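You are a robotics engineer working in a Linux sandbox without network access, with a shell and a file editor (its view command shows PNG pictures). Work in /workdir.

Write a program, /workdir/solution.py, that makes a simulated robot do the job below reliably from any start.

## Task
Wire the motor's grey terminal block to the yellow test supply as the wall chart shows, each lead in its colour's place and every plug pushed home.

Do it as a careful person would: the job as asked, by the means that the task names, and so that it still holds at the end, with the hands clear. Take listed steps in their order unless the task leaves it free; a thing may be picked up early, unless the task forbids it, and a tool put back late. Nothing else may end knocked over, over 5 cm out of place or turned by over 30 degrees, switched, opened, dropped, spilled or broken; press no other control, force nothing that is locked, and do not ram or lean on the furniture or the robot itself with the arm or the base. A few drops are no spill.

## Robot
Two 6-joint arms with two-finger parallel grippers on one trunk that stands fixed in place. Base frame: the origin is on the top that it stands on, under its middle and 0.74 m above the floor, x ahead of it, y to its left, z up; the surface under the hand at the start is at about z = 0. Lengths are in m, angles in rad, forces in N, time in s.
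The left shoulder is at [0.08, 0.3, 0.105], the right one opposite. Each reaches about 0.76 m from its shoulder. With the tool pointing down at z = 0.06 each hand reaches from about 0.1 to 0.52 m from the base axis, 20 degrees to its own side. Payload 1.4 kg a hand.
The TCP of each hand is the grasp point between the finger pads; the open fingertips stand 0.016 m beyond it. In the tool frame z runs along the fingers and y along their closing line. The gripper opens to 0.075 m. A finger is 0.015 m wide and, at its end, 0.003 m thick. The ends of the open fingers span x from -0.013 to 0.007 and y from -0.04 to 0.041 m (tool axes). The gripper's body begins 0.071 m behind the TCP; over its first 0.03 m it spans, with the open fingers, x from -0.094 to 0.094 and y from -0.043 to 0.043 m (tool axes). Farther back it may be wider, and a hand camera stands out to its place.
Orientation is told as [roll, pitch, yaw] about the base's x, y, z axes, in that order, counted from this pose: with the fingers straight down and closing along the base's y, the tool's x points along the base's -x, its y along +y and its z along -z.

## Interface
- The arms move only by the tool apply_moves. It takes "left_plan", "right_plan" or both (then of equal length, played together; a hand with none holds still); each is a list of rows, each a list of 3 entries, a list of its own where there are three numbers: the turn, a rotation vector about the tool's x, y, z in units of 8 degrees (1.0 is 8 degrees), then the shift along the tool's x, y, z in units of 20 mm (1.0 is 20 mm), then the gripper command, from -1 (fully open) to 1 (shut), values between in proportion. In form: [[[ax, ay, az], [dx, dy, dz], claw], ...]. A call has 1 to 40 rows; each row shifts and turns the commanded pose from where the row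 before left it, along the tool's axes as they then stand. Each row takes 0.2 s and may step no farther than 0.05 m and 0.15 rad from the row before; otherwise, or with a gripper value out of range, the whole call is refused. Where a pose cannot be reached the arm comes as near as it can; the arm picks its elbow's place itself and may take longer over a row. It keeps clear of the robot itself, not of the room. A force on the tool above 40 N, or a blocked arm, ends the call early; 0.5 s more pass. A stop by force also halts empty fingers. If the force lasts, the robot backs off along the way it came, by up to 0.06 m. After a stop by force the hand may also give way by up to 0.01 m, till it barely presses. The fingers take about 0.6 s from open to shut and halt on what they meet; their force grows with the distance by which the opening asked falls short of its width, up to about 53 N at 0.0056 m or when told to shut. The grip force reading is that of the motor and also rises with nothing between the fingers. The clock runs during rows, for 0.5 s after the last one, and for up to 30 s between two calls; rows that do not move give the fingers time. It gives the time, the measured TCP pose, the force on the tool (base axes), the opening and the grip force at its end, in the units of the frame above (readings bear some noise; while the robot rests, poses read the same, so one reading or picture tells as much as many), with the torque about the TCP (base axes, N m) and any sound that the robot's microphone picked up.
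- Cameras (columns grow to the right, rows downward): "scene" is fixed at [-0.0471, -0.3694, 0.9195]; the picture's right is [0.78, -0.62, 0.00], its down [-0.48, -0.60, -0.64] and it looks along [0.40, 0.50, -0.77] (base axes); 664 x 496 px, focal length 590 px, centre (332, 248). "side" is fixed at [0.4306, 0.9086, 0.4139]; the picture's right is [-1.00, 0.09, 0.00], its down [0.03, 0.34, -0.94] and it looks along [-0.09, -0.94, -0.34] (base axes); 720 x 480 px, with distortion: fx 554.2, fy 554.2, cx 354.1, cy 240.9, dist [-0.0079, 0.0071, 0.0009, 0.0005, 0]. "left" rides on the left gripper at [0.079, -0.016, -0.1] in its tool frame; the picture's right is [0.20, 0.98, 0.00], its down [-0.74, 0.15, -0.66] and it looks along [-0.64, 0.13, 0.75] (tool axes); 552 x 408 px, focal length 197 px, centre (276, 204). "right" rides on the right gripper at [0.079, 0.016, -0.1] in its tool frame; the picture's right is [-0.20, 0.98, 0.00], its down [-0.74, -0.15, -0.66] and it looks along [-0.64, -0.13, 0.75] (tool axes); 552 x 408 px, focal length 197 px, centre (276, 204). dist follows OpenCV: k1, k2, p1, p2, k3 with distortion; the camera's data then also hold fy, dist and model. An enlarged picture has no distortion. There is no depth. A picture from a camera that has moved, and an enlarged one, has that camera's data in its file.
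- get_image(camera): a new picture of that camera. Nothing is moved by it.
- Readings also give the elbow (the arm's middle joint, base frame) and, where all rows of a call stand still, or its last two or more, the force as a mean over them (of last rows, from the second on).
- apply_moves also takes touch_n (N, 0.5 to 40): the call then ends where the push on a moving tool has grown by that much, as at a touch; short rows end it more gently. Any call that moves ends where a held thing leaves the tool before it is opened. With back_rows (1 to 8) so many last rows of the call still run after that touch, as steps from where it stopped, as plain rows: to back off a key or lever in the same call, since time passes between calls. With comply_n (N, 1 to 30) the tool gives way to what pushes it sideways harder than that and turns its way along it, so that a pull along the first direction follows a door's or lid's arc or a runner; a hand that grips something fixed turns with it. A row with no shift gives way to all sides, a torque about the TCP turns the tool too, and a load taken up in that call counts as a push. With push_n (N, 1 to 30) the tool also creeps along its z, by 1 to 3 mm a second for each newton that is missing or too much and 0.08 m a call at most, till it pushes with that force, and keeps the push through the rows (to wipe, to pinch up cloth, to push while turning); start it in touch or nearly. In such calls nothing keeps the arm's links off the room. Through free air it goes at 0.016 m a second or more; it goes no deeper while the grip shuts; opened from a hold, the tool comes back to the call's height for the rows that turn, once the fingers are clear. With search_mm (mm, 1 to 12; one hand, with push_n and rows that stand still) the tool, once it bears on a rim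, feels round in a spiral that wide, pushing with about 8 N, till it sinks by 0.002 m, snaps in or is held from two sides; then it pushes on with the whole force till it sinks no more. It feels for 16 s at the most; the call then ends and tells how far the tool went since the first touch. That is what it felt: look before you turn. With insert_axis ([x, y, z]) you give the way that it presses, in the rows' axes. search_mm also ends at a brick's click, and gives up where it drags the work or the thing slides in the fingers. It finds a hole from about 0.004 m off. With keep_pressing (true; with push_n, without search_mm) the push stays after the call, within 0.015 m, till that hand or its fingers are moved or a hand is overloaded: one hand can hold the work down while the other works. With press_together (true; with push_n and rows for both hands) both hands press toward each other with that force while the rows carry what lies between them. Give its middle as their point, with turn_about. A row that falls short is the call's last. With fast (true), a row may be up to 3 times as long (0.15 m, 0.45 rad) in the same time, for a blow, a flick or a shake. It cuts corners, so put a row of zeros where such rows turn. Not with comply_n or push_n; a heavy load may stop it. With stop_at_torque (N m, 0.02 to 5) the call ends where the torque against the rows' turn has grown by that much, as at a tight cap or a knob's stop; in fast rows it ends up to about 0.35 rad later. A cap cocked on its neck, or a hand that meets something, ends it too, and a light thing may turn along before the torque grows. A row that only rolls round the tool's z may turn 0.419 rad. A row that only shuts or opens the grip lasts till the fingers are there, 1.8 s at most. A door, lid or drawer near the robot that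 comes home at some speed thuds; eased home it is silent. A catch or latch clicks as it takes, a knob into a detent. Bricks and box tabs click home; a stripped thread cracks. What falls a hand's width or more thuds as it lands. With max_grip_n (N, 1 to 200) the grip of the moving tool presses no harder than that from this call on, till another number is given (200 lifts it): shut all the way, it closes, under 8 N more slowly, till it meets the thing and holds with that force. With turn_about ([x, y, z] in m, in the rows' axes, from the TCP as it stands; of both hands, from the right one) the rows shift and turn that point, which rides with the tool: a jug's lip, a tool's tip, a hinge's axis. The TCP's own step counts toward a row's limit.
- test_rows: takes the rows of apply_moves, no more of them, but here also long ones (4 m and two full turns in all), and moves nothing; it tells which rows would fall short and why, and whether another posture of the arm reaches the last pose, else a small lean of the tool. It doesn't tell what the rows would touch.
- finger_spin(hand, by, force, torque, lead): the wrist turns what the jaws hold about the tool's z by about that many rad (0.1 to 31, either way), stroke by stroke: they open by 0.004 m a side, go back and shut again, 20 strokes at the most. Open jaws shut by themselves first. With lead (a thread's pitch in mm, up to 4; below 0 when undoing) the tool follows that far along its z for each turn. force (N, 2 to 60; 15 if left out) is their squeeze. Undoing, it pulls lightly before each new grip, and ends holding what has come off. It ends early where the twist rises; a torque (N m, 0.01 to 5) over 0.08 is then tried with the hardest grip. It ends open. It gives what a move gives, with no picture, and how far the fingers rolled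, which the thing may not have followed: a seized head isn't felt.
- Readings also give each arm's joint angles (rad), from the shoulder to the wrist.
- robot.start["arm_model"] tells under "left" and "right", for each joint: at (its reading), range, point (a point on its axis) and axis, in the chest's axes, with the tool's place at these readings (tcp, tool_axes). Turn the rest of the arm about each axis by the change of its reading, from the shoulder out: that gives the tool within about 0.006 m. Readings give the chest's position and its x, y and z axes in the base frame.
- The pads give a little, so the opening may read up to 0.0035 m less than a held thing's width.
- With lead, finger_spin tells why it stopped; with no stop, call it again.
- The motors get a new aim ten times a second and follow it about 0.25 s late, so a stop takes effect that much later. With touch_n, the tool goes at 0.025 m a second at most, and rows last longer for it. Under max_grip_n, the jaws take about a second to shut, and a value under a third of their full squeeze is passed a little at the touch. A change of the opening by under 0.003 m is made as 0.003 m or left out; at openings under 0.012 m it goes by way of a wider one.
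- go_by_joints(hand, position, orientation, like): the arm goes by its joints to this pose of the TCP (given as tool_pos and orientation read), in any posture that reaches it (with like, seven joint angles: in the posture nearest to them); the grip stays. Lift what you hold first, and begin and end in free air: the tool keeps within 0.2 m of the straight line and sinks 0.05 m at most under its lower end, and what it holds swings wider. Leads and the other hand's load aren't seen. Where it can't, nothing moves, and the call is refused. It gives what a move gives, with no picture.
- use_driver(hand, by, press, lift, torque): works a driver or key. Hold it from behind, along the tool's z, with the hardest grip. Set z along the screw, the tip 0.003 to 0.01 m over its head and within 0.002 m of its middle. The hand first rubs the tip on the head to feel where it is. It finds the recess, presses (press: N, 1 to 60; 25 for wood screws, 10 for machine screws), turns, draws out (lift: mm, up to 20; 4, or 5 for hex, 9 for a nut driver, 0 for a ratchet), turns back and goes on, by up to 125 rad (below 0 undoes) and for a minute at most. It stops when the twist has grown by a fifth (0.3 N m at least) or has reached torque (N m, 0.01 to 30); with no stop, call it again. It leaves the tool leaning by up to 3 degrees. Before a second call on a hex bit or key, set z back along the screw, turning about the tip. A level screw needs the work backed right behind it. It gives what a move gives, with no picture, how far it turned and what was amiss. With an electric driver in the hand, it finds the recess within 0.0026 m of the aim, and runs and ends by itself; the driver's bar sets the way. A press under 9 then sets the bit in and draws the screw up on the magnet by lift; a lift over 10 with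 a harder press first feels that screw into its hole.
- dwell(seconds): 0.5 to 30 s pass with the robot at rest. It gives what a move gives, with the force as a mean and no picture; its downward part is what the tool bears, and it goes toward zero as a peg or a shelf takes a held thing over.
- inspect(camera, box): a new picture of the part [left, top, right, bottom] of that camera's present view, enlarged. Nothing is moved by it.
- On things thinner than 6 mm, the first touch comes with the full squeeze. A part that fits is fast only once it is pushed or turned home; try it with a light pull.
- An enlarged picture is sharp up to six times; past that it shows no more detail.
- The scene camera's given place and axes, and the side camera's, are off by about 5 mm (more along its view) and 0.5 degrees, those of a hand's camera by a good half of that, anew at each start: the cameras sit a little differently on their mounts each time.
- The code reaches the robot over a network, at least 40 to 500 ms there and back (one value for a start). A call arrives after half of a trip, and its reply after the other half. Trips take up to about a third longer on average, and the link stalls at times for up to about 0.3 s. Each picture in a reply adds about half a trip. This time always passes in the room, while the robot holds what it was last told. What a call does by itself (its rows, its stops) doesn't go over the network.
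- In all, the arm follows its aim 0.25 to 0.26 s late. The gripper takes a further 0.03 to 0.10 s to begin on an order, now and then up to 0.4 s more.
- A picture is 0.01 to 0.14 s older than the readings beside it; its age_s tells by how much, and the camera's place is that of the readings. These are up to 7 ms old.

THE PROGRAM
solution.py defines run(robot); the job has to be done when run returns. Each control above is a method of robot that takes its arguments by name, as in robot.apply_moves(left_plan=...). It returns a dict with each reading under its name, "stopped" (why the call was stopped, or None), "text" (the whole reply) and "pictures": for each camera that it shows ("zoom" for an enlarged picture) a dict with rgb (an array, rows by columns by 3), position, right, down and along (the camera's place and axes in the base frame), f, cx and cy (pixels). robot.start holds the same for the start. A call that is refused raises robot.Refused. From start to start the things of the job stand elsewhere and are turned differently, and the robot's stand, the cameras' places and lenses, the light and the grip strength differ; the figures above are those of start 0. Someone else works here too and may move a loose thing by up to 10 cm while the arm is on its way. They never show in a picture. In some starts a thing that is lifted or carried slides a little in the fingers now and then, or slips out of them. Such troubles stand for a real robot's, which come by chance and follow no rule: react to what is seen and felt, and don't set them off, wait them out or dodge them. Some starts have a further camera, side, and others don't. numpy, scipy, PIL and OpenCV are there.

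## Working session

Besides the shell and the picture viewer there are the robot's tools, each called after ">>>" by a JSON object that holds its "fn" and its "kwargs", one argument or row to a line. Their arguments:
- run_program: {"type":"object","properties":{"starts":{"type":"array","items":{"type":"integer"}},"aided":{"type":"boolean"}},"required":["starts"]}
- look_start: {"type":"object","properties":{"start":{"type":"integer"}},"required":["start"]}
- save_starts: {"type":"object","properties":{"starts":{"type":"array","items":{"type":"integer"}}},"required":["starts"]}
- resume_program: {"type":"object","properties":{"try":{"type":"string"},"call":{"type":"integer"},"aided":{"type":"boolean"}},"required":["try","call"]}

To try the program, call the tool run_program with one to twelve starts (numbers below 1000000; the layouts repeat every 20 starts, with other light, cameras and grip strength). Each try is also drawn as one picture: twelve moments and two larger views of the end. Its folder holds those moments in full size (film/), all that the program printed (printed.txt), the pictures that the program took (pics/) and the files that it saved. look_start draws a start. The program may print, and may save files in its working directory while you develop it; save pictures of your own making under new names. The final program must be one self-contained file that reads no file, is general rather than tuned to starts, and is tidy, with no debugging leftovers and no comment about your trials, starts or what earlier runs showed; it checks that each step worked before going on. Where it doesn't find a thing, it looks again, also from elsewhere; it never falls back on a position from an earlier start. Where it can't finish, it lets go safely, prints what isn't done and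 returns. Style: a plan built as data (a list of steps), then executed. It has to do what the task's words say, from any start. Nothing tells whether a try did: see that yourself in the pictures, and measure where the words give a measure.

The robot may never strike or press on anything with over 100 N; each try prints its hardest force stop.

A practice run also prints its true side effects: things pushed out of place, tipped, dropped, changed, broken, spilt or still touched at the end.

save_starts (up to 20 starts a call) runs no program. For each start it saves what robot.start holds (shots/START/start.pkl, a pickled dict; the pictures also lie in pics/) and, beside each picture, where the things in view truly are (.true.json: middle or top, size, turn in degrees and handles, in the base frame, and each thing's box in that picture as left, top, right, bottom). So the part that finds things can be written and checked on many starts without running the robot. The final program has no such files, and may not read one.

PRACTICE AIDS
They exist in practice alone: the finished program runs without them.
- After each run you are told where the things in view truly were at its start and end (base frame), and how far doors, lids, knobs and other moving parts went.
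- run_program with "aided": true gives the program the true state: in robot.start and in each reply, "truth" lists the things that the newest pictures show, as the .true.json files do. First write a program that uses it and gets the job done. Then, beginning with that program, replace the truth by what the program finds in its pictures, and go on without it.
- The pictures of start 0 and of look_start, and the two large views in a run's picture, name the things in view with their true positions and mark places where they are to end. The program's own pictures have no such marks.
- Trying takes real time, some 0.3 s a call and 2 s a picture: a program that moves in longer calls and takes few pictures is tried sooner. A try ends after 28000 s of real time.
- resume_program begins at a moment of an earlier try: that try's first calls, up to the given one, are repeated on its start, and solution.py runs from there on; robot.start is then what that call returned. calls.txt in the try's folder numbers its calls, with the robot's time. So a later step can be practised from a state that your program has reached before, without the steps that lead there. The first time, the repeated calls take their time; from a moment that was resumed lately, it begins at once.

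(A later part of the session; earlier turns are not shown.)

>>> {"fn": "run_program", "kwargs": {
  "starts": [44,45,46,47,48,49,50,51]
}}

```text
start 44: the program ran to its end; ended at 1995 s after 1430 calls; force stops 0; side effects: none; picture: runs/024_start44/film.png
truly, at the start (base frame, m): black lead middle [0.221, 0.225, 0.01]; black plug middle [0.249, 0.403, 0.007], turned -20.0 degrees; black plug middle [0.127, 0.088, 0.006], turned -62.0 degrees; green lead middle [0.234, 0.065, 0.011]; green plug middle [0.13, 0.21, 0.007], turned 29.0 degrees; green plug middle [0.212, -0.115, 0.007], turned 55.0 degrees; brown lead middle [0.279, 0.086, 0.005]; brown plug middle [0.24, 0.262, 0.006], turned -130.0 degrees; brown plug middle [0.232, -0.04, 0.007], turned -20.0 degrees; blue lead middle [0.33, 0.057, 0.005]; blue plug middle [0.425, 0.185, 0.007], turned -100.0 degrees; blue plug middle [0.39, -0.114, 0.007], turned 131.0 degrees; inlet filter middle [0.415, -0.25, 0.014], turned -90.0 degrees; valve diaphragm middle [0.35, -0.275, 0.007], turned 90.0 degrees; valve plunger middle [0.337, -0.21, 0.019], turned 90.0 degrees; valve diaphragm middle [0.29, -0.275, 0.007], turned 90.0 degrees
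truly, at the end (base frame, m): black lead middle [0.361, 0.076, 0.059]; black plug middle [0.412, 0.026, 0.047], turned -130.0 degrees; black plug middle [0.413, 0.076, 0.047], turned 111.0 degrees; green lead middle [0.367, 0.123, 0.051]; green plug middle [0.414, -0.049, 0.047], turned 103.0 degrees; green plug middle [0.41, 0.234, 0.062], turned 173.0 degrees; brown lead middle [0.376, 0.192, 0.054]; brown plug middle [0.41, 0.115, 0.047], turned 166.0 degrees; brown plug middle [0.41, 0.318, 0.062], turned 166.0 degrees; blue lead middle [0.397, 0.088, 0.064]; blue plug middle [0.417, -0.016, 0.047], turned -64.0 degrees; blue plug middle [0.413, 0.271, 0.062], turned -118.0 degrees; valve diaphragm middle [0.23, -0.275, 0.007], turned 90.0 degrees; valve diaphragm middle [0.29, -0.275, 0.007], turned 90.0 degrees; valve diaphragm middle [0.35, -0.275, 0.007], turned 90.0 degrees; valve plunger middle [0.253, -0.21, 0.019], turned 90.0 degrees

start 45: the program ran to its end; ended at 1807 s after 1172 calls; force stops 0; side effects: none; picture: runs/024_start45/film.png
truly, at the start (base frame, m): black lead middle [0.177, 0.062, 0.02]; black plug middle [0.173, 0.186, 0.007], turned -134.0 degrees; black plug middle [0.231, -0.027, 0.008], turned -17.0 degrees; green lead middle [0.259, 0.239, 0.006]; green plug middle [0.147, 0.323, 0.007], turned 6.0 degrees; green plug middle [0.421, 0.272, 0.007], turned 173.0 degrees; brown lead middle [0.209, -0.001, 0.017]; brown plug middle [0.104, 0.152, 0.007], turned -87.0 degrees; brown plug middle [0.187, -0.105, 0.007], turned -21.0 degrees; blue lead middle [0.219, 0.26, 0.003]; blue plug middle [0.123, 0.434, 0.006], turned -128.0 degrees; blue plug middle [0.357, 0.107, 0.007], turned -161.0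 degrees; valve diaphragm middle [0.35, -0.175, 0.007], turned 90.0 degrees; inlet filter middle [0.415, -0.15, 0.014], turned -90.0 degrees; valve leaflet middle [0.594, -0.335, 0.133], turned -90.0 degrees; valve diaphragm middle [0.29, -0.175, 0.007], turned 90.0 degrees
truly, at the end (base frame, m): black lead middle [0.356, 0.212, 0.035]; black plug middle [0.41, 0.129, 0.047], turned -168.0 degrees; black plug middle [0.41, 0.172, 0.047], turned 179.0 degrees; green lead middle [0.359, 0.199, 0.051]; green plug middle [0.411, 0.049, 0.047], turned 145.0 degrees; green plug middle [0.41, 0.334, 0.062], turned 164.0 degrees; brown lead middle [0.357, 0.262, 0.039]; brown plug middle [0.411, 0.414, 0.062], turned -142.0 degrees; blue lead middle [0.34, 0.233, 0.032]; blue plug middle [0.41, 0.376, 0.062], turned 170.0 degrees; blue plug middle [0.41, 0.087, 0.047], turned -162.0 degrees; valve diaphragm middle [0.23, -0.175, 0.007], turned 90.0 degrees; valve diaphragm middle [0.29, -0.175, 0.007], turned 90.0 degrees; valve diaphragm middle [0.35, -0.175, 0.007], turned 90.0 degrees; valve plunger middle [0.253, -0.11, 0.019], turned 90.0 degrees; valve plunger middle [0.295, -0.11, 0.019], turned 90.0 degrees
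The black lead to B1: the arm stopped: out of reach

start 46: the program ran to its end; ended at 1630 s after 1405 calls; force stops 0; side effects: none; picture: runs/024_start46/film.png
truly, at the start (base frame, m): black lead middle [0.191, 0.507, 0.009]; black plug middle [0.1, 0.57, 0.007], turned 100.0 degrees; black plug middle [0.209, 0.326, 0.008], turned 76.0 degrees; green lead middle [0.179, 0.406, 0.018]; green plug middle [0.172, 0.603, 0.006], turned -109.0 degrees; green plug middle [0.183, 0.274, 0.006], turned -167.0 degrees; brown lead middle [0.239, 0.487, 0.01]; brown plug middle [0.264, 0.69, 0.007], turned -138.0 degrees; brown plug middle [0.265, 0.302, 0.006], turned -153.0 degrees; blue lead middle [0.326, 0.478, 0.01]; blue plug middle [0.314, 0.681, 0.007], turned -8.0 degrees; blue plug middle [0.308, 0.292, 0.007], turned -45.0 degrees; valve plunger middle [0.337, 0.09, 0.019], turned 90.0 degrees; valve leaflet middle [0.594, -0.135, 0.133], turned -90.0 degrees; valve plunger middle [0.295, 0.09, 0.019], turned 90.0 degrees; inlet filter middle [0.415, 0.05, 0.014], turned -90.0 degrees
truly, at the end (base frame, m): black lead middle [0.393, 0.407, 0.054]; black plug middle [0.41, 0.371, 0.047], turned -165.0 degrees; black plug middle [0.41, 0.331, 0.047], turned 165.0 degrees; green lead middle [0.365, 0.378, 0.036]; green plug middle [0.41, 0.532, 0.062], turned -163.0 degrees; green plug middle [0.412, 0.25, 0.047], turned 124.0 degrees; brown lead middle [0.331, 0.525, 0.023]; brown plug middle [0.41, 0.619, 0.062], turned 159.0 degrees; brown plug middle [0.41, 0.413, 0.047], turned -165.0 degrees; blue lead middle [0.395, 0.46, 0.062]; blue plug middle [0.412, 0.579, 0.062], turned 128.0 degrees; blue plug middle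 [0.41, 0.289, 0.047], turned 165.0 degrees; valve plunger middle [0.295, 0.09, 0.019], turned 90.0 degrees; valve plunger middle [0.253, 0.09, 0.019], turned 90.0 degrees; valve plunger middle [0.337, 0.09, 0.019], turned 90.0 degrees; valve diaphragm middle [0.29, 0.025, 0.007], turned 90.0 degrees
The brown lead to F1: the socket cannot be reached with the plug held like this
The brown lead to L: the cord cannot be taken

start 47: the program ran to its end; ended at 1825 s after 1198 calls; force stops 0; side effects: none; picture: runs/024_start47/film.png
truly, at the start (base frame, m): black lead middle [0.139, 0.14, 0.01]; black plug middle [0.151, 0.332, 0.007], turned 1.0 degrees; black plug middle [0.139, -0.05, 0.006], turned -165.0 degrees; green lead middle [0.189, 0.125, 0.012]; green plug middle [0.187, 0.33, 0.007], turned -21.0 degrees; green plug middle [0.176, -0.052, 0.008], turned -115.0 degrees; brown lead middle [0.223, 0.019, 0.011]; brown plug middle [0.204, 0.208, 0.009], turned 80.0 degrees; blue lead middle [0.233, 0.182, 0.013]; blue plug middle [0.296, 0.334, 0.006], turned 66.0 degrees; blue plug middle [0.131, 0.004, 0.006], turned 6.0 degrees; inlet filter middle [0.365, -0.3, 0.014], turned -90.0 degrees; valve plunger middle [0.287, -0.26, 0.019], turned 90.0 degrees; valve diaphragm middle [0.3, -0.325, 0.007], turned 90.0 degrees; valve plunger middle [0.245, -0.26, 0.019], turned 90.0 degrees; valve diaphragm middle [0.24, -0.325, 0.007], turned 90.0 degrees
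truly, at the end (base frame, m): black lead middle [0.29, -0.004, 0.038]; black plug middle [0.36, -0.019, 0.047], turned 165.0 degrees; black plug middle [0.36, 0.021, 0.047], turned -169.0 degrees; green lead middle [0.325, 0.056, 0.057]; green plug middle [0.361, -0.106, 0.047], turned -155.0 degrees; green plug middle [0.36, 0.182, 0.062], turned -165.0 degrees; brown lead middle [0.329, 0.16, 0.057]; brown plug middle [0.36, 0.064, 0.047], turned 174.0 degrees; brown plug middle [0.36, 0.268, 0.062], turned 165.0 degrees; blue lead middle [0.318, 0.097, 0.05]; blue plug middle [0.367, -0.058, 0.047], turned 69.0 degrees; blue plug middle [0.362, 0.228, 0.062], turned 134.0 degrees; valve diaphragm middle [0.24, -0.325, 0.007], turned 90.0 degrees; valve diaphragm middle [0.3, -0.325, 0.007], turned 90.0 degrees; valve plunger middle [0.245, -0.26, 0.019], turned 90.0 degrees; valve plunger middle [0.287, -0.26, 0.019], turned 90.0 degrees

start 48: the program ran to its end; ended at 2041 s after 1539 calls; force stops 0; side effects: none; picture: runs/024_start48/film.png
truly, at the start (base frame, m): black lead middle [0.186, 0.211, 0.01]; black plug middle [0.202, 0.392, 0.007], turned 102.0 degrees; black plug middle [0.188, 0.004, 0.005], turned -172.0 degrees; green lead middle [0.203, 0.217, 0.011]; green plug middle [0.231, 0.396, 0.007], turned 169.0 degrees; green plug middle [0.236, 0.007, 0.007], turned 130.0 degrees; brown lead middle [0.266, 0.06, 0.012]; brown plug middle [0.241, 0.255, 0.006], turned -94.0 degrees; brown plug middle [0.222, -0.036, 0.007], turned -85.0 degrees; blue lead middle [0.243, 0.076, 0.009]; blue plug middle [0.151, 0.268, 0.007], turned -62.0 degrees; inlet filter middle [0.415, -0.25, 0.014], turned -90.0 degrees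; valve diaphragm middle [0.35, -0.275, 0.007], turned 90.0 degrees; valve plunger middle [0.337, -0.21, 0.019], turned 90.0 degrees; valve diaphragm middle [0.29, -0.275, 0.007], turned 90.0 degrees; valve diaphragm middle [0.23, -0.275, 0.007], turned 90.0 degrees
truly, at the end (base frame, m): black lead middle [0.376, 0.106, 0.044]; black plug middle [0.415, 0.035, 0.05], turned 97.0 degrees; black plug middle [0.41, 0.071, 0.047], turned -169.0 degrees; green lead middle [0.373, 0.129, 0.067]; green plug middle [0.417, -0.05, 0.047], turned 70.0 degrees; green plug middle [0.41, 0.234, 0.062], turned 172.0 degrees; brown lead middle [0.345, 0.224, 0.039]; brown plug middle [0.411, 0.315, 0.062], turned -156.0 degrees; brown plug middle [0.412, 0.118, 0.047], turned 125.0 degrees; blue lead middle [0.356, 0.101, 0.049]; blue plug middle [0.415, -0.017, 0.047], turned -90.0 degrees; blue plug middle [0.41, 0.276, 0.062], turned 171.0 degrees; valve diaphragm middle [0.23, -0.275, 0.007], turned 90.0 degrees; valve diaphragm middle [0.35, -0.275, 0.007], turned 90.0 degrees; inlet filter middle [0.415, -0.25, 0.014], turned -90.0 degrees; valve leaflet middle [0.594, -0.435, 0.133], turned -90.0 degrees
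The black lead to B1: the plug is out of reach
The black lead to B1: the plug is out of reach
The black lead to B1: the plug is out of reach
The black lead to B1: the plug is out of reach
The black lead to B1: the plug is out of reach
The black lead to B1: the plug is out of reach
The black lead to B1: the plug is out of reach
The black lead to B1: the plug is out of reach
The black lead to B1: the plug is out of reach
The black lead to B1: the plug is out of reach
The black lead to B1: the plug is out of reach
The black lead to B1: the plug is out of reach
The black lead to B1: the plug is out of reach
The black lead to B1: the plug is out of reach
The black lead to B1: the plug is out of reach
Not done: the black lead is not home in B1.

start 49: the program ran to its end; ended at 2442 s after 1892 calls; force stops 4, the hardest at 40 N; side effects: none; picture: runs/024_start49/film.png
truly, at the start (base frame, m): black lead middle [0.183, 0.182, 0.004]; black plug middle [0.158, 0.355, 0.007], turned 28.0 degrees; black plug middle [0.194, 0.006, 0.006], turned 160.0 degrees; green lead middle [0.246, 0.226, 0.011]; green plug middle [0.199, 0.38, 0.007], turned 10.0 degrees; green plug middle [0.166, 0.075, 0.009], turned -31.0 degrees; brown lead middle [0.198, 0.128, 0.004]; brown plug middle [0.15, 0.302, 0.006], turned -142.0 degrees; brown plug middle [0.15, -0.038, 0.007], turned 19.0 degrees; blue lead middle [0.296, 0.01, 0.01]; blue plug middle [0.374, 0.179, 0.006], turned 137.0 degrees; blue plug middle [0.237, -0.148, 0.005], turned -113.0 degrees; inlet filter middle [0.415, -0.25, 0.014], turned -90.0 degrees; valve diaphragm middle [0.35, -0.275, 0.007], turned 90.0 degrees; valve plunger middle [0.337, -0.21, 0.019], turned 90.0 degrees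; valve diaphragm middle [0.29, -0.275, 0.007], turned 90.0 degrees
truly, at the end (base frame, m): black lead middle [0.37, 0.127, 0.046]; black plug middle [0.414, 0.035, 0.047], turned 100.0 degrees; black plug middle [0.411, 0.075, 0.047], turned 142.0 degrees; green lead middle [0.378, 0.082, 0.048]; green plug middle [0.411, -0.057, 0.047], turned -146.0 degrees; green plug middle [0.42, 0.233, 0.062], turned 1.0 degrees; brown lead middle [0.373, 0.225, 0.057]; brown plug middle [0.414, 0.322, 0.065], turned 104.0 degrees; brown plug middle [0.41, 0.116, 0.047], turned 160.0 degrees; blue lead middle [0.361, 0.104, 0.047]; blue plug middle [0.416, -0.008, 0.047], turned 74.0 degrees; blue plug middle [0.411, 0.273, 0.062], turned -154.0 degrees; valve diaphragm middle [0.23, -0.275, 0.007], turned 90.0 degrees; valve diaphragm middle [0.29, -0.275, 0.007], turned 90.0 degrees; valve diaphragm middle [0.35, -0.275, 0.007], turned 90.0 degrees; inlet filter middle [0.415, -0.25, 0.014], turned -90.0 degrees
The black lead to B1: the arm stopped: stopped in row 2 (left hand): the held thing left the tool; the commanded pose is now the measured one
The brown lead to L: the plug is out of reach
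The brown lead to L: the plug is out of reach
The blue lead to B2: the arm stopped: stopped in row 6 (left hand): the held thing left the tool; the commanded pose is now the measured one
The brown lead to L: the plug is out of reach
The brown lead to L: the plug is out of reach
The brown lead to L: the plug is out of reach
The brown lead to L: the plug is out of reach
The brown lead to L: the plug is out of reach
The brown lead to L: the plug is out of reach
The brown lead to L: the plug is out of reach
The brown lead to L: the plug is out of reach
The brown lead to L: the plug is out of reach
The brown lead to L: the plug is out of reach
The brown lead to L: the plug is out of reach
The brown lead to L: the plug is out of reach
Not done: the brown lead is not home in L.

start 50: the program ran to its end; ended at 2343 s after 1761 calls; force stops 0; side effects: none; picture: runs/024_start50/film.png
truly, at the start (base frame, m): black lead middle [0.215, 0.196, 0.009]; black plug middle [0.191, 0.383, 0.006], turned -80.0 degrees; black plug middle [0.203, 0.003, 0.006], turned 84.0 degrees; green lead middle [0.213, 0.058, 0.01]; green plug middle [0.206, 0.263, 0.005], turned -155.0 degrees; green plug middle [0.26, -0.142, 0.008], turned -163.0 degrees; brown lead middle [0.256, 0.024, 0.015]; brown plug middle [0.177, 0.089, 0.007], turned 80.0 degrees; blue lead middle [0.178, 0.191, 0.011]; blue plug middle [0.269, 0.385, 0.007], turned -111.0 degrees; blue plug middle [0.113, 0.029, 0.007], turned -139.0 degrees; inlet filter middle [0.415, -0.25, 0.014], turned -90.0 degrees; valve diaphragm middle [0.35, -0.275, 0.007], turned 90.0 degrees; valve plunger middle [0.337, -0.21, 0.019], turned 90.0 degrees; valve diaphragm middle [0.29, -0.275, 0.007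], turned 90.0 degrees; valve plunger middle [0.295, -0.21, 0.019], turned 90.0 degrees
truly, at the end (base frame, m): black lead middle [0.353, 0.107, 0.043]; black plug middle [0.41, 0.073, 0.047], turned 164.0 degrees; black plug middle [0.411, 0.028, 0.047], turned -151.0 degrees; green lead middle [0.376, 0.093, 0.053]; green plug middle [0.413, 0.237, 0.062], turned 120.0 degrees; green plug middle [0.417, -0.058, 0.047], turned -63.0 degrees; brown lead middle [0.386, 0.197, 0.055]; brown plug middle [0.41, 0.318, 0.062], turned 163.0 degrees; brown plug middle [0.412, 0.118, 0.047], turned 127.0 degrees; blue lead middle [0.372, 0.101, 0.058]; blue plug middle [0.412, 0.272, 0.062], turned -136.0 degrees; blue plug middle [0.411, -0.009, 0.047], turned 140.0 degrees; valve diaphragm middle [0.35, -0.275, 0.007], turned 90.0 degrees; valve plunger middle [0.253, -0.21, 0.019], turned 90.0 degrees; valve plunger middle [0.295, -0.21, 0.019], turned 90.0 degrees; valve plunger middle [0.337, -0.21, 0.019], turned 90.0 degrees
The blue lead to B2: the socket cannot be reached with the plug held like this
The blue lead to B2: the hand is held back

start 51: the program ran to its end; ended at 1508 s after 1172 calls; force stops 0; side effects: none; picture: runs/024_start51/film.png
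truly, at the start (base frame, m): black lead middle [0.222, 0.479, 0.009]; black plug middle [0.2, 0.681, 0.007], turned -14.0 degrees; black plug middle [0.198, 0.291, 0.006], turned -23.0 degrees; green lead middle [0.104, 0.458, 0.003]; green plug middle [0.075, 0.514, 0.006], turned -153.0 degrees; green plug middle [0.022, 0.424, 0.007], turned 128.0 degrees; brown lead middle [0.124, 0.426, 0.023]; brown plug middle [0.116, 0.419, 0.012], turned 171.0 degrees; brown plug middle [0.146, 0.458, 0.009], turned -164.0 degrees; blue lead middle [0.286, 0.492, 0.009]; blue plug middle [0.302, 0.686, 0.007], turned -109.0 degrees; blue plug middle [0.307, 0.306, 0.007], turned 166.0 degrees; valve plunger middle [0.337, 0.09, 0.019], turned 90.0 degrees; valve plunger middle [0.295, 0.09, 0.019], turned 90.0 degrees; valve leaflet middle [0.594, -0.135, 0.133], turned -90.0 degrees; inlet filter middle [0.415, 0.05, 0.014], turned -90.0 degrees
truly, at the end (base frame, m): black lead middle [0.398, 0.313, 0.066]; black plug middle [0.411, 0.332, 0.047], turned 157.0 degrees; black plug middle [0.41, 0.371, 0.047], turned -167.0 degrees; green lead middle [0.361, 0.406, 0.038]; green plug middle [0.41, 0.534, 0.062], turned 165.0 degrees; green plug middle [0.41, 0.246, 0.047], turned 180.0 degrees; brown lead middle [0.375, 0.506, 0.048]; brown plug middle [0.417, 0.612, 0.062], turned -72.0 degrees; brown plug middle [0.411, 0.411, 0.047], turned -140.0 degrees; blue lead middle [0.354, 0.422, 0.029]; blue plug middle [0.41, 0.577, 0.062], turned 160.0 degrees; blue plug middle [0.411, 0.285, 0.047], turned -145.0 degrees; valve plunger middle [0.295, 0.09, 0.019], turned 90.0 degrees; valve plunger middle [0.337, 0.09, 0.019], turned 90.0 degrees; valve diaphragm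 middle [0.29, 0.025, 0.007], turned 90.0 degrees; valve diaphragm middle [0.23, 0.025, 0.007], turned 90.0 degrees
The brown lead to F1: the arm stopped: stopped in row 3 (left hand): the held thing left the tool; the commanded pose is now the measured one
The blue lead to B2: the plug has moved
```

```bash
cd /workdir; cp -r src src_024; for s in 44 45 46 47 48 49 50 51; do echo == $s; python3 summ.py 024_start$s | cut -c1-700; done
```

```text
== 44
== 024_start44
 S
[88 t140 p44] black F2: e PICK@95(112,84,6 c0.76 o0.026 t105) w12.0 106 P20g8 20 INS@129 20 20 21 * DONE CHECK(0.1 0.76)
[171 t255 p60] black B1: S e PICK@207(247,394,6 c0.76 o0.026 t-75) w11.8 -75 P16g8 17 INS@245 17 17 17 * 17 * DONE CHECK(-0.2 0.74)
[319 t436 p97] green E: e e PICK@333(207,-141,6 c0.75 o0.026 t105) w11.8 103 P16g8 18 INS@375 17 17 17 * DONE CHECK(-0.1 0.79)
[421 t570 p116] blue N: e e S e FETCH@471(395,-117,6) w2.9
[491 t684 p143] blue N: e S e FETCH@543(249,111,18) w3.0
[560 t784 p171] blue N: e S e e FETCH@630(210,111,19) w3.0
[647 t918 p206] blue N: e e PICK@670(169,99,17 c0.59 o0.026 t105) w12.2 102 P16g8 18 INS@703 19 19 19 * DONE CHECK(0.0 0.76)
[745 t1053 p229] brown F1: e PICK@752(238,268,6 c0.97 o0.026 t-90) w12.2 -91 P16g9 18 INS@784 18 18 18 * DONE CHECK(-0.3 0.83)
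[829 t1161 p245] brown L: S e PICK@865(243,86,6 c0.35 o0.026 t90) w12.0 88 P16g9 20 INS@897 20 20 20 * DONE CHECK(-0.1 0.74)
[941 t1305 p279] blue B2: e S e FETCH@984(407,174,6) c w1.4
[1015 t1412 p307] blue B2: e S e FETCH@1058(344,162,6) c w2.6
[1084 t1520 p335] blue B2: e S e FETCH@1127(358,234,6) c w2.6
[1151 t1629 p363] blue B2: e S e PICK@1194(332,55,6 c5.93 o0.026 t-90) w12.0 -91? P16g9 16 P28g8 26 INS@1245 24 25 25 * DONE CHECK(-0.0 0.73)
[1293 t1815 p401] green FR: e PICK@1300(317,214,6 c0.56 o0.026 t68) w12.2 59 P36g8 38 INS@1331 39 39 39 * 39 * DONE CHECK(-0.1 0.83)
[1394 t1945 p420] black F2: CHECK(-0.2 0.69) B1: CHECK(-0.5 0.62) E: CHECK(-0.5 0.80) N: CHECK(0.2 0.76) F1: CHECK(-0.6 0.82) L: CHECK(-0.0 0.75) B2: CHECK(-0.1 0.66) END t1995
== 45
== 024_start45
 S
[79 t134 p40] black F2: e e PICK@93(213,-29,6 c0.35 o0.026 t90 X) w11.8 88 P16g10 18 INS@127 18 18 18 * DONE CHECK(0.1 0.75)
[169 t274 p59] black B1: S e PICK@205(155,199,6 c2.48 o0.026 t-82 X) w11.8 !!@220 pick the arm stopped: out of reach;
[226 t367 p81] black B1: e PICK@233(324,299,6 c0.81 o0.026 t-75) w12.0 -75 P16g10 17 INS@265 17 17 17 * 17 * DONE CHECK(0.2 0.73)
[330 t522 p100] green E: e e S e e FETCH@387(128,319,6) c w2.2
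[413 t667 p134] green E: e e PICK@427(304,260,6 c1.54 o0.026 t-90) w12.3 -91 P16g10 16 INS@464 16 16 16 * DONE CHECK(0.2 0.81)
[510 t820 p153] blue N: e PICK@517(102,447,6 c0.34 o0.026 t90) w12.0 86 P16g11 18 INS@549 18 18 18 * DONE CHECK(-0.0 0.79)
[592 t943 p169] brown F1: e e PICK@606(240,-27,6 c0.38 o0.026 t90) w11.8 85 P16g10 20 INS@641 20 20 20 * DONE CHECK(-0.1 0.82)
[682 t1081 p188] brown L: S e FETCH@718(166,281,6) w3.1
[735 t1171 p209] brown L: e S e PICK@778(262,152,6 c4.59 o0.026 t90) w11.8 93 P16g10 22 INS@810 24 24 24 * 24 * DONE CHECK(0.5 0.80)
[887 t1390 p249] blue B2: e PICK@894(330,145,6 c2.98 o0.021 t-82) w11.8 -84 P16g10 17 INS@927 18 18 18 * 18 * 18 * DONE CHECK(0.5 0.82)
[1023 t1584 p271] green FR: e PICK@1030(230,271,6 c0.35 o0.026 t90) w11.8 90 P20g10 27 INS@1065 27 27 27 * 27 * DONE CHECK(0.5 0.81)
[1136 t1747 p290] black F2: CHECK(-0.3 0.74) B1: CHECK(0.4 0.75) E: CHECK(-0.1 0.80) N: CHECK(0.3 0.78) F1: CHECK(0.1 0.81) L: CHECK(0.4 0.80) B2: CHECK(0.4 0.72) END t1807
== 46
== 024_start46
 S
[80 t126 p39] black F2: e PICK@87(103,571,6 c0.35 o0.026 t90) w11.8 93 P16g10 18 INS@121 18 17 18 * DONE CHECK(0.3 0.73)
[164 t229 p55] black B1: S e PICK@200(178,418,6 c2.34 o0.021 t-90) w12.0 -92 P16g10 16 INS@235 16 16 16 * DONE CHECK(0.2 0.70)
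[284 t388 p89] green E: e PICK@291(158,615,6 c0.35 o0.026 t90) w12.0 92 P20g9 21 INS@327 20 20 21 * DONE CHECK(0.1 0.71)
[368 t506 p105] blue N: e e PICK@382(298,702,6 c1.05 o0.021 t90) w12.0 93 P24g9 28 INS@416 28 28 28 * DONE CHECK(-0.1 0.67)
[456 t642 p124] brown F1: e e PICK@470(261,319,6 c0.75 o0.026 t105) w11.8 102 P16g9 20 INS@503 -12 !!@509 insert the socket cannot be reached with the plug held like this;
[515 t746 p135] brown F1: CHECK(5.4 0.18)(16.7 0.17) e e PICK@539(101,549,6 c0.35 o0.026 t90 X) w11.8 91 P16g9 17 INS@573 17 17 17 * DONE CHECK(0.2 0.74)
[618 t890 p158] brown L: S e !!@813 REFUSED go_by_joints it found no way there; nothing moved; !!@815 REFUSED go_by_joints it found no way there; nothing moved; !!@817 REFUSED go_by_joints it found no way there; nothing moved; FETCH@817() c !!@820 REFUSED go_by_joints it found no way there; nothing moved; !!@822 REFUSED go_by_joints it found no way there; nothing moved; !!@824 REFUSED go_by_joints it found no way there; nothing moved; !!@826 REFUSED go_by_joints it found no way there; nothing moved; !!@828 REFUSED go_by_joints it found no way there; nothing moved; !!@830 REFUSED go_by_joints it found no way there; nothing moved; !!@832 REFUSED go_by_joints it found no way there; nothing move
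[1111 t1225 p176] brown L: e PICK@1118(231,703,6 c0.35 o0.026 t90) w12.0 94 P28g9 27 INS@1150 26 27 27 * DONE CHECK(0.3 0.56)
[1197 t1349 p192] blue B2: e PICK@1204(165,461,6 c0.77 o0.026 t-75 X) w12.0 -75 P16g9 9 INS@1237 9 9 9 * DONE CHECK(-0.3 0.82)
[1279 t1461 p208] green FR: e PICK@1286(217,376,6 c1.53 o0.026 t90) w12.0 88 P16g10 22 INS@1319 22 22 22 * DONE CHECK(-0.8 0.78)
[1369 t1580 p224] black F2: CHECK(0.2 0.73) B1: CHECK(-0.1 0.63) E: CHECK(-0.3 0.64) N: CHECK(0.0 0.71) F1: CHECK(-0.0 0.72) L: CHECK(0.2 0.65) B2: CHECK(-0.6 0.81) END t1630
== 47
== 024_start47
 S
[79 t131 p40] black F2: e e PICK@93(146,-40,6 c1.93 o0.021 t-82) w11.9 -84 P16g9 11 INS@125 11 11 11 * DONE CHECK(0.1 0.77)
[164 t266 p59] black B1: S e FETCH@209(133,297,6) c w2.2
[235 t384 p88] black B1: e S e FETCH@287(233,146,11) w3.0
[305 t498 p116] black B1: e S e FETCH@348(109,76,6) w3.0
[365 t593 p140] black B1: e S e PICK@408(110,-102,6 c3.26 o0.021 t105) w11.8 108 P20g9 16 INS@442 16 16 16 * DONE CHECK(-0.2 0.71)
[488 t776 p177] green E: e e PICK@502(175,-44,6 c1.26 o0.026 t-75) w12.0 -74? P16g10 17 INS@539 17 17 17 * DONE CHECK(-1.7 0.73)
[582 t923 p196] blue N: e PICK@589(132,-3,6 c0.35 o0.026 t90) w11.9 90 P16g9 18 INS@620 19 18 18 * DONE CHECK(-0.4 0.80)
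[657 t1034 p212] brown F1: e e PICK@671(227,205,6 c1.64 o0.021 t90) w12.0 92 P16g8 18 INS@704 18 18 18 * DONE CHECK(-0.3 0.81)
[746 t1167 p231] brown L: S e PICK@782(276,-94,6 c0.77 o0.026 t-75) w11.9 -78 P16g9 16 INS@815 15 15 15 * DONE CHECK(-0.1 0.78)
[854 t1327 p265] blue B2: e PICK@861(288,377,6 c0.38 o0.026 t90) w12.0 91 P28g9 31 INS@893 31 32 32 * 32 * DONE CHECK(-0.1 0.82)
[952 t1465 p284] green FR: e S e PICK@995(176,333,6 c2.85 o0.021 t-90) w12.0 -91 P16g8 16 P36g9 36 INS@1047 36 36 36 * 36 * 36 * 36 * 36 * DONE CHECK(0.4 0.80)
[1162 t1764 p334] black F2: CHECK(0.3 0.74) B1: CHECK(-0.3 0.68) E: CHECK(0.3 0.54) N: CHECK(-0.3 0.80) F1: CHECK(-0.6 0.80) L: CHECK(-0.3 0.79) B2: CHECK(-0.3 0.82) END t1825
== 48
== 024_start48
 S
[76 t113 p38] black F2: e PICK@83(195,14,6 c1.22 o0.021 t-82) w11.8 -84 P16g10 13 INS@115 13 13 13 * DONE CHECK(-0.5 0.74)
[165 t230 p54] black B1: S e PICK@207(218,372,6 c0.44 o0.026 t90) w12.2 89 P24g9 28 INS@241 27 27 28 * DONE CHECK(2.8 0.64)(2.3 0.69)
[293 t403 p92] black B1: CHECK(2.4 0.63)(2.4 0.69) RAISED !!@307 wire the plug is out of reach;
[310 t428 p97] black B1: CHECK(2.6 0.69)(2.7 0.69) RAISED PICK@320(420,31,58 c0.07 o0.026 t15) !!@324 pick the plug is out of reach;
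[327 t450 p102] black B1: CHECK(2.6 0.70)(2.4 0.69) RAISED PICK@337(420,30,57 c0.07 o0.026 t15) !!@341 pick the plug is out of reach;
[344 t473 p107] green E: e PICK@351(247,27,6 c0.34 o0.026 t90) w11.8 89 P16g9 16 INS@386 16 16 16 * 16 * DONE CHECK(-0.5 0.78)
[450 t605 p126] blue N: e e PICK@464(277,-125,6 c0.87 o0.026 t105) w12.0 100 P16g9 14 INS@506 13 14 14 * DONE CHECK(-0.2 0.76)
[550 t735 p145] brown F1: e PICK@557(212,-32,6 c0.34 o0.026 t90) w11.8 88 P16g9 17 INS@593 18 18 18 *~ DONE CHECK(-0.5 0.82)
[639 t857 p161] brown L: S e PICK@672(209,245,6 c0.99 o0.026 t-90) w12.2 -91 P16g9 15 INS@705 15 15 15 * 14 * DONE CHECK(-0.4 0.75)
[766 t1012 p196] blue B2: e S e FETCH@806(132,252,6) w2.9
[825 t1096 p218] blue B2: e S e FETCH@865(260,174,6) w3.2
[881 t1177 p240] blue B2: e S e FETCH@930() c w1.3
[956 t1296 p270] blue B2: e S e PICK@996(246,201,6 c1.01 o0.026 t-68) w11.8 -68 P16g8 13 P28g9 24 INS@1046 24 24 24 * 24 * 24 * 24 *~ DONE CHECK(-0.3 0.81)
[1158 t1542 p315] green FR: e PICK@1165(455,401,6 c0.35 o0.026 t90) w11.8 91 P36g9 38 INS@1201 37 37 COVERED SWEEP 37 37 COVERED SWEEP 38 38 COVERED SWEEP 38 37 38 * 38 *~ DONE CHECK(-0.6 0.79)
[1334 t1769 p348] black B1: CHECK(2.7 0.62)(2.6 0.63) RAISED PICK@1344(420,30,57 c0.07 o0.026 t15) !!@1348 pick the plug is out of reach;
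[1351 t1792 p353] black B1: CHECK(2.6 0.63)(2.5 0.62) RAISED PICK@1361(420,30,57 c0.07 o0.026 t15) !!@1365 pick the plug is out of reach;
[1368 t1814 p358] black B1: CHECK(2.6 0.61)(2.5 0.62) RAISED PICK@1378(420,30,57 c0.07 o0.026 t15) !!@1382 pick the plug is out of reach;
[1385 t1837 p363] black B1: CHECK(2.5 0.61)(2.6 0.63) RAISED PICK@1395(419,30,57 c0.07 o0.026 t15) !!@1399 pick the plug is out of reach;
[1402 t1859 p368] black B1: CHECK(2.8 0.63)(2.6 0.62) RAISED PICK@1412(420,30,57 c0.07 o0.026 t15) !!@1416 pick the plug is out of reach;
[1419 t1881 p373] black B1: CHECK(2.7 0.61)(2.6 0.62) RAISED PICK@1429(419,30,57 c0.07 o0.026 t15) !!@1433 pick the plug is out of reach;
[1436 t1904 p378] black B1: CHECK(2.5 0.62)(2.5 0.62) RAISED PICK@1446(420,30,57 c0.07 o0.026 t15) !!@1450 pick the plug is out of reach;
[1453 t1926 p383] black B1: CHECK(2.9 0.63)(2.7 0.62) RAISED PICK@1463(419,30,58 c0.07 o0.026 t15) !!@1467 pick the plug is out of reach;
[1470 t1948 p388] black B1: CHECK(2.6 0.63)(2.8 0.63) RAISED PICK@1480(419,30,58 c0.07 o0.026 t15) !!@1484 pick the plug is out of reach;
[1487 t1971 p393] black B1: CHECK(2.6 0.63)(2.6 0.62) RAISED PICK@1497(420,30,57 c0.07 o0.026 t15) !!@1501 pick the plug is out of reach;
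[1504 t1994 p398] black B1: CHECK(2.6 0.63)(2.6 0.62) RAISED PICK@1514(420,30,57 c0.07 o0.026 t15) !!@1518 pick the plug is out of reach;
[1521 t2016 p403] black B1: CHECK(2.6 0.63)(2.6 0.63) RAISED PICK@1531(420,30,57 c0.07 o0.026 t15) !!@1535 pick the plug is out of reach; END t2041
== 49
== 024_start49
 S
[79 t112 p40] black F2: e e S e e PICK@136(177,13,6 c3.58 o0.021 t-60 X) w11.9 -54? P16g8 6 INS@169 6 5 6 *~~~ 6 * DONE CHECK(-0.5 0.72)
[243 t329 p86] black B1: S e PICK@279(134,342,14 c5.21 o0.021 t98) w12.6 !!@298 pick the arm stopped: stopped in row 2 (left hand): the held thing lef;
[301 t396 p108] black B1: e S e FETCH@344(108,325,6) c w2.3
[370 t494 p136] black B1: e S e FETCH@413(169,285,6) c w2.4
[438 t588 p164] black B1: e PICK@445(259,85,16 c1.51 o0.026 t90) w12.0 84 P20g8 20 INS@477 20 20 20 * 20 * 20 * 20 * DONE CHECK(-0.5 0.74)
[582 t751 p189] green E: e e S e PICK@632(200,118,6 c0.38 o0.026 t90) w11.8 91 P16g8 11 INS@664 11 11 11 * DONE CHECK(1.9 0.78)(1.8 0.77)
[710 t914 p231] green E: CHECK(1.8 0.77)(1.7 0.76) RAISED w12.0 CHECK(1.8 0.76)(1.6 0.77)
[757 t985 p240] green E: CHECK(2.0 0.78)(1.5 0.77) RAISED PICK@767(394,234,72 c0.05 o0.026 t7) w12.1 POP 9 INS@780 9 9 9 * 9 * DONE CHECK(-0.4 0.73)
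[843 t1091 p259] black F2: CHECK(-0.1 0.73) B1: CHECK(-0.5 0.71) E: CHECK(-0.2 0.75) N: e PICK@865(207,-141,6 c0.77 o0.026 t-75) w11.9 -79 P16g8 13 INS@898 13 12 13 * 13 * 13 * 13 * DONE CHECK(-2.6 0.78)
[1002 t1273 p290] brown F1: e PICK@1009(192,19,6 c0.35 o0.026 t90) w11.8 92 P16g8 19 INS@1043 19 19 19 * 19 * DONE CHECK(-0.2 0.82)
[1105 t1392 p309] brown L: S e FETCH@1141(184,305,6) w2.7
[1158 t1463 p330] brown L: e PICK@1174(202,134,6 c1.49 o0.026 t-75) w12.1 -76? P16g8 12 INS@1213 12 12 12 * DONE CHECK(3.2 0.76)(3.0 0.74)
[1258 t1590 p352] brown L: CHECK(3.2 0.75)(3.0 0.74) RAISED !!@1272 wire the plug is out of reach;
[1275 t1613 p357] brown L: CHECK(3.0 0.75)(3.1 0.74) RAISED PICK@1285(393,318,73 c0.05 o0.026 t7) !!@1289 pick the plug is out of reach;
[1292 t1634 p362] blue B2: e PICK@1299(360,172,6 c1.23 o0.021 t98) w11.9 !!@1318 pick the arm stopped: stopped in row 6 (left hand): the held thing lef;
[1321 t1676 p366] blue B2: S e FETCH@1357(366,171,6) c w2.5
[1383 t1769 p391] blue B2: e S e FETCH@1426(314,153,6) w2.7
[1442 t1853 p415] blue B2: e PICK@1458(257,143,6 c0.34 o0.026 t90) w11.9 92 P28g8 25 INS@1490 25 25 25 * DONE CHECK(-0.3 0.81)
[1540 t1981 p435] green FR: e S e FETCH@1583(196,368,6) w2.9
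[1600 t2062 p459] green FR: e PICK@1607(199,121,6 c0.35 o0.026 t90) w11.9 93 P32g8 31 INS@1643 30 30 30 * DONE CHECK(-0.4 0.78)
[1687 t2178 p475] brown L: CHECK(3.3 0.76)(3.1 0.74) RAISED PICK@1697(394,318,73 c0.05 o0.026 t7) !!@1701 pick the plug is out of reach;
[1704 t2202 p480] brown L: CHECK(3.2 0.75)(3.2 0.75) RAISED PICK@1714(394,318,74 c0.05 o0.026 t7) !!@1718 pick the plug is out of reach;
[1721 t2223 p485] brown L: CHECK(3.1 0.75)(3.1 0.74) RAISED PICK@1731(394,318,73 c0.05 o0.026 t7) !!@1735 pick the plug is out of reach;
[1738 t2245 p490] brown L: CHECK(3.1 0.75)(3.2 0.76) RAISED PICK@1748(394,318,73 c0.05 o0.026 t7) !!@1752 pick the plug is out of reach;
[1755 t2266 p495] brown L: CHECK(3.1 0.75)(3.3 0.75) RAISED PICK@1765(394,318,74 c0.05 o0.026 t7) !!@1769 pick the plug is out of reach;
[1772 t2288 p500] brown L: CHECK(3.2 0.76)(3.1 0.74) RAISED PICK@1782(394,318,73 c0.05 o0.026 t7) !!@1786 pick the plug is out of reach;
[1789 t2310 p505] brown L: CHECK(3.1 0.75)(3.1 0.74) RAISED PICK@1799(394,318,73 c0.05 o0.026 t7) !!@1803 pick the plug is out of reach;
[1806 t2331 p510] brown L: CHECK(3.1 0.75)(3.2 0.74) RAISED PICK@1816(394,319,73 c0.05 o0.026 t7) !!@1820 pick the plug is out of reach;
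[1823 t2353 p515] brown L: CHECK(3.0 0.75)(3.1 0.73) RAISED PICK@1833(394,318,73 c0.05 o0.026 t7) !!@1837 pick the plug is out of reach;
[1840 t2375 p520] brown L: CHECK(3.1 0.75)(3.2 0.75) RAISED PICK@1850(394,319,73 c0.05 o0.026 t7) !!@1854 pick the plug is out of reach;
[1857 t2397 p525] brown L: CHECK(2.9 0.75)(3.2 0.75) RAISED PICK@1867(394,318,73 c0.05 o0.026 t7) !!@1871 pick the plug is out of reach;
[1874 t2419 p530] brown L: CHECK(3.1 0.75)(3.2 0.74) RAISED PICK@1884(394,318,74 c0.05 o0.026 t7) !!@1888 pick the plug is out of reach; END t2442
== 50
== 024_start50
 S
[94 t152 p46] black F2: e e PICK@108(167,386,6 c2.45 o0.026 t-90) w11.9 -90 P16g8 15 INS@143 16 16 16 * 16 * DONE CHECK(-0.9 0.76)
[207 t294 p68] black B1: S e FETCH@240(199,-2,6) w3.2
[258 t366 p87] black B1: e S e PICK@298(328,169,6 c0.76 o0.026 t-75) w12.1 -76 P16g9 17 INS@335 17 17 17 * 18 * DONE CHECK(-0.5 0.75)
[396 t535 p125] green E: e e S e e FETCH@450(190,258,6) w3.1
[467 t640 p153] green E: e e S e e PICK@521(178,1,16 c0.70 o0.026 t105) w12.1 98 P16g10 20 INS@555 23 23 23 * DONE CHECK(-0.4 0.80)
[593 t808 p194] blue N: e PICK@600(243,396,6 c0.82 o0.026 t-82) w11.9 -83 P16g8 16 INS@634 16 16 16 * DONE CHECK(-0.0 0.80)
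[676 t913 p210] brown F1: e PICK@683(232,-134,12 c0.51 o0.026 t98 X) w11.9 95 P16g9 20 INS@716 20 20 20 * 19 * DONE CHECK(-0.8 0.82)
[781 t1034 p229] brown L: S e FETCH@823(290,61,6) c w2.6
[850 t1143 p256] brown L: e S e PICK@890(246,71,15 c0.93 o0.021 t68 X) w11.9 61 P16g9 22 INS@922 22 22 22 * 22 * DONE CHECK(0.0 0.75)
[990 t1302 p294] blue B2: e S e FETCH@1030(290,-0,6) w2.9
[1049 t1387 p316] blue B2: e S e FETCH@1098(187,151,6) w3.1
[1121 t1481 p342] blue B2: e S e FETCH@1170(272,284,6) w3.1
[1191 t1575 p368] blue B2: e S e FETCH@1231(221,132,6) w3.1
[1247 t1652 p390] green FR: e PICK@1263(209,46,6 c1.42 o0.026 t-75) w12.1 -80? P16g8 17 P32g9 28 INS@1319 27 27 27 * DONE CHECK(-0.5 0.77)
[1359 t1800 p411] blue B2: e S e PICK@1399(216,178,6 c1.12 o0.026 t-90) w13.1 -88 P16g9 17 INS@1431 13 !!@1437 insert the socket cannot be reached with the plug held like this;
[1443 t1918 p438] blue B2: CHECK(11.4 0.13)(14.1 0.17) e e S e FETCH@1518() c w2.7 !!@1540 lay_down the hand is held back; !!@1542 lay_down the hand is held back;
[1546 t2068 p479] blue B2: CHECK(3.0 0.11)(13.8 0.16) e e S e PICK@1603(297,174,6 c1.01 o0.026 t82) w12.1 79 P28g9 31 INS@1636 30 29 COVERED SWEEP 31 28 COVERED SWEEP 30 30 COVERED SWEEP 30 31 32 * DONE CHECK(-2.6 0.60)
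[1725 t2296 p535] black F2: CHECK(-0.6 0.76) B1: CHECK(-1.0 0.76) E: CHECK(-0.5 0.81) N: CHECK(0.1 0.75) F1: CHECK(-0.7 0.81) L: CHECK(-0.1 0.74) FR: CHECK(-0.4 0.78) END t2343
== 51
== 024_start51
 S
[79 t114 p40] black F2: e e PICK@93(194,285,6 c1.61 o0.026 t90) w11.7 90 P16g10 16 INS@126 17 16 16 * 16 * DONE CHECK(0.3 0.74)
[189 t254 p61] black B1: S e PICK@225(189,672,6 c0.81 o0.026 t-75) w12.0 -76 P16g10 19 INS@262 19 19 19 * DONE CHECK(0.2 0.71)
[307 t398 p95] green E: e PICK@314(81,524,6 c0.34 o0.026 t90) w12.2 90 P20g10 23 INS@349 23 23 22 * DONE CHECK(0.1 0.80)
[397 t510 p111] blue N: e e PICK@411(301,696,6 c0.34 o0.026 t90) w12.2 86 P24g10 27 INS@443 27 27 27 * DONE CHECK(0.5 0.79)
[483 t625 p130] brown F1: e e S e e PICK@540(141,498,6 c2.75 o0.021 t90 X) w12.5 84 P16g10 !!@570 pivot the arm stopped: stopped in row 3 (left hand): the held thing le;
[576 t761 p162] brown F1: e e S e PICK@626(210,683,12 c0.31 o0.026 t75) w12.0 63 P16g9 6 INS@659 6 6 6 * 6 * DONE CHECK(0.0 0.81)
[725 t934 p205] brown L: S e PICK@761(249,510,6 c3.40 o0.026 t98) w11.7 100 P32g10 39 INS@799 33 30 39 * 39 * DONE CHECK(-0.0 0.74)
[860 t1095 p242] blue B2: e S e FETCH@903(319,319,6) w2.9
[920 t1176 p266] blue B2: e PICK@927(259,530,6 c1.84 o0.026 t60) !!@931 pick the plug has moved;
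[934 t1204 p270] blue B2: e PICK@941(280,536,6 c1.27 o0.026 t90) w12.0 89 P16g10 20 INS@976 20 20 19 * DONE CHECK(0.1 0.81)
[1021 t1312 p286] green FR: e S e PICK@1064(186,512,6 c0.44 o0.026 t90) w12.0 88 P16g9 20 INS@1096 20 20 20 * DONE CHECK(-0.9 0.82)
[1136 t1461 p323] black F2: CHECK(-0.2 0.75) B1: CHECK(0.1 0.71) E: CHECK(0.1 0.80) N: CHECK(0.4 0.78) F1: CHECK(0.1 0.82) L: CHECK(-0.2 0.76) B2: CHECK(0.0 0.80) END t1508
```

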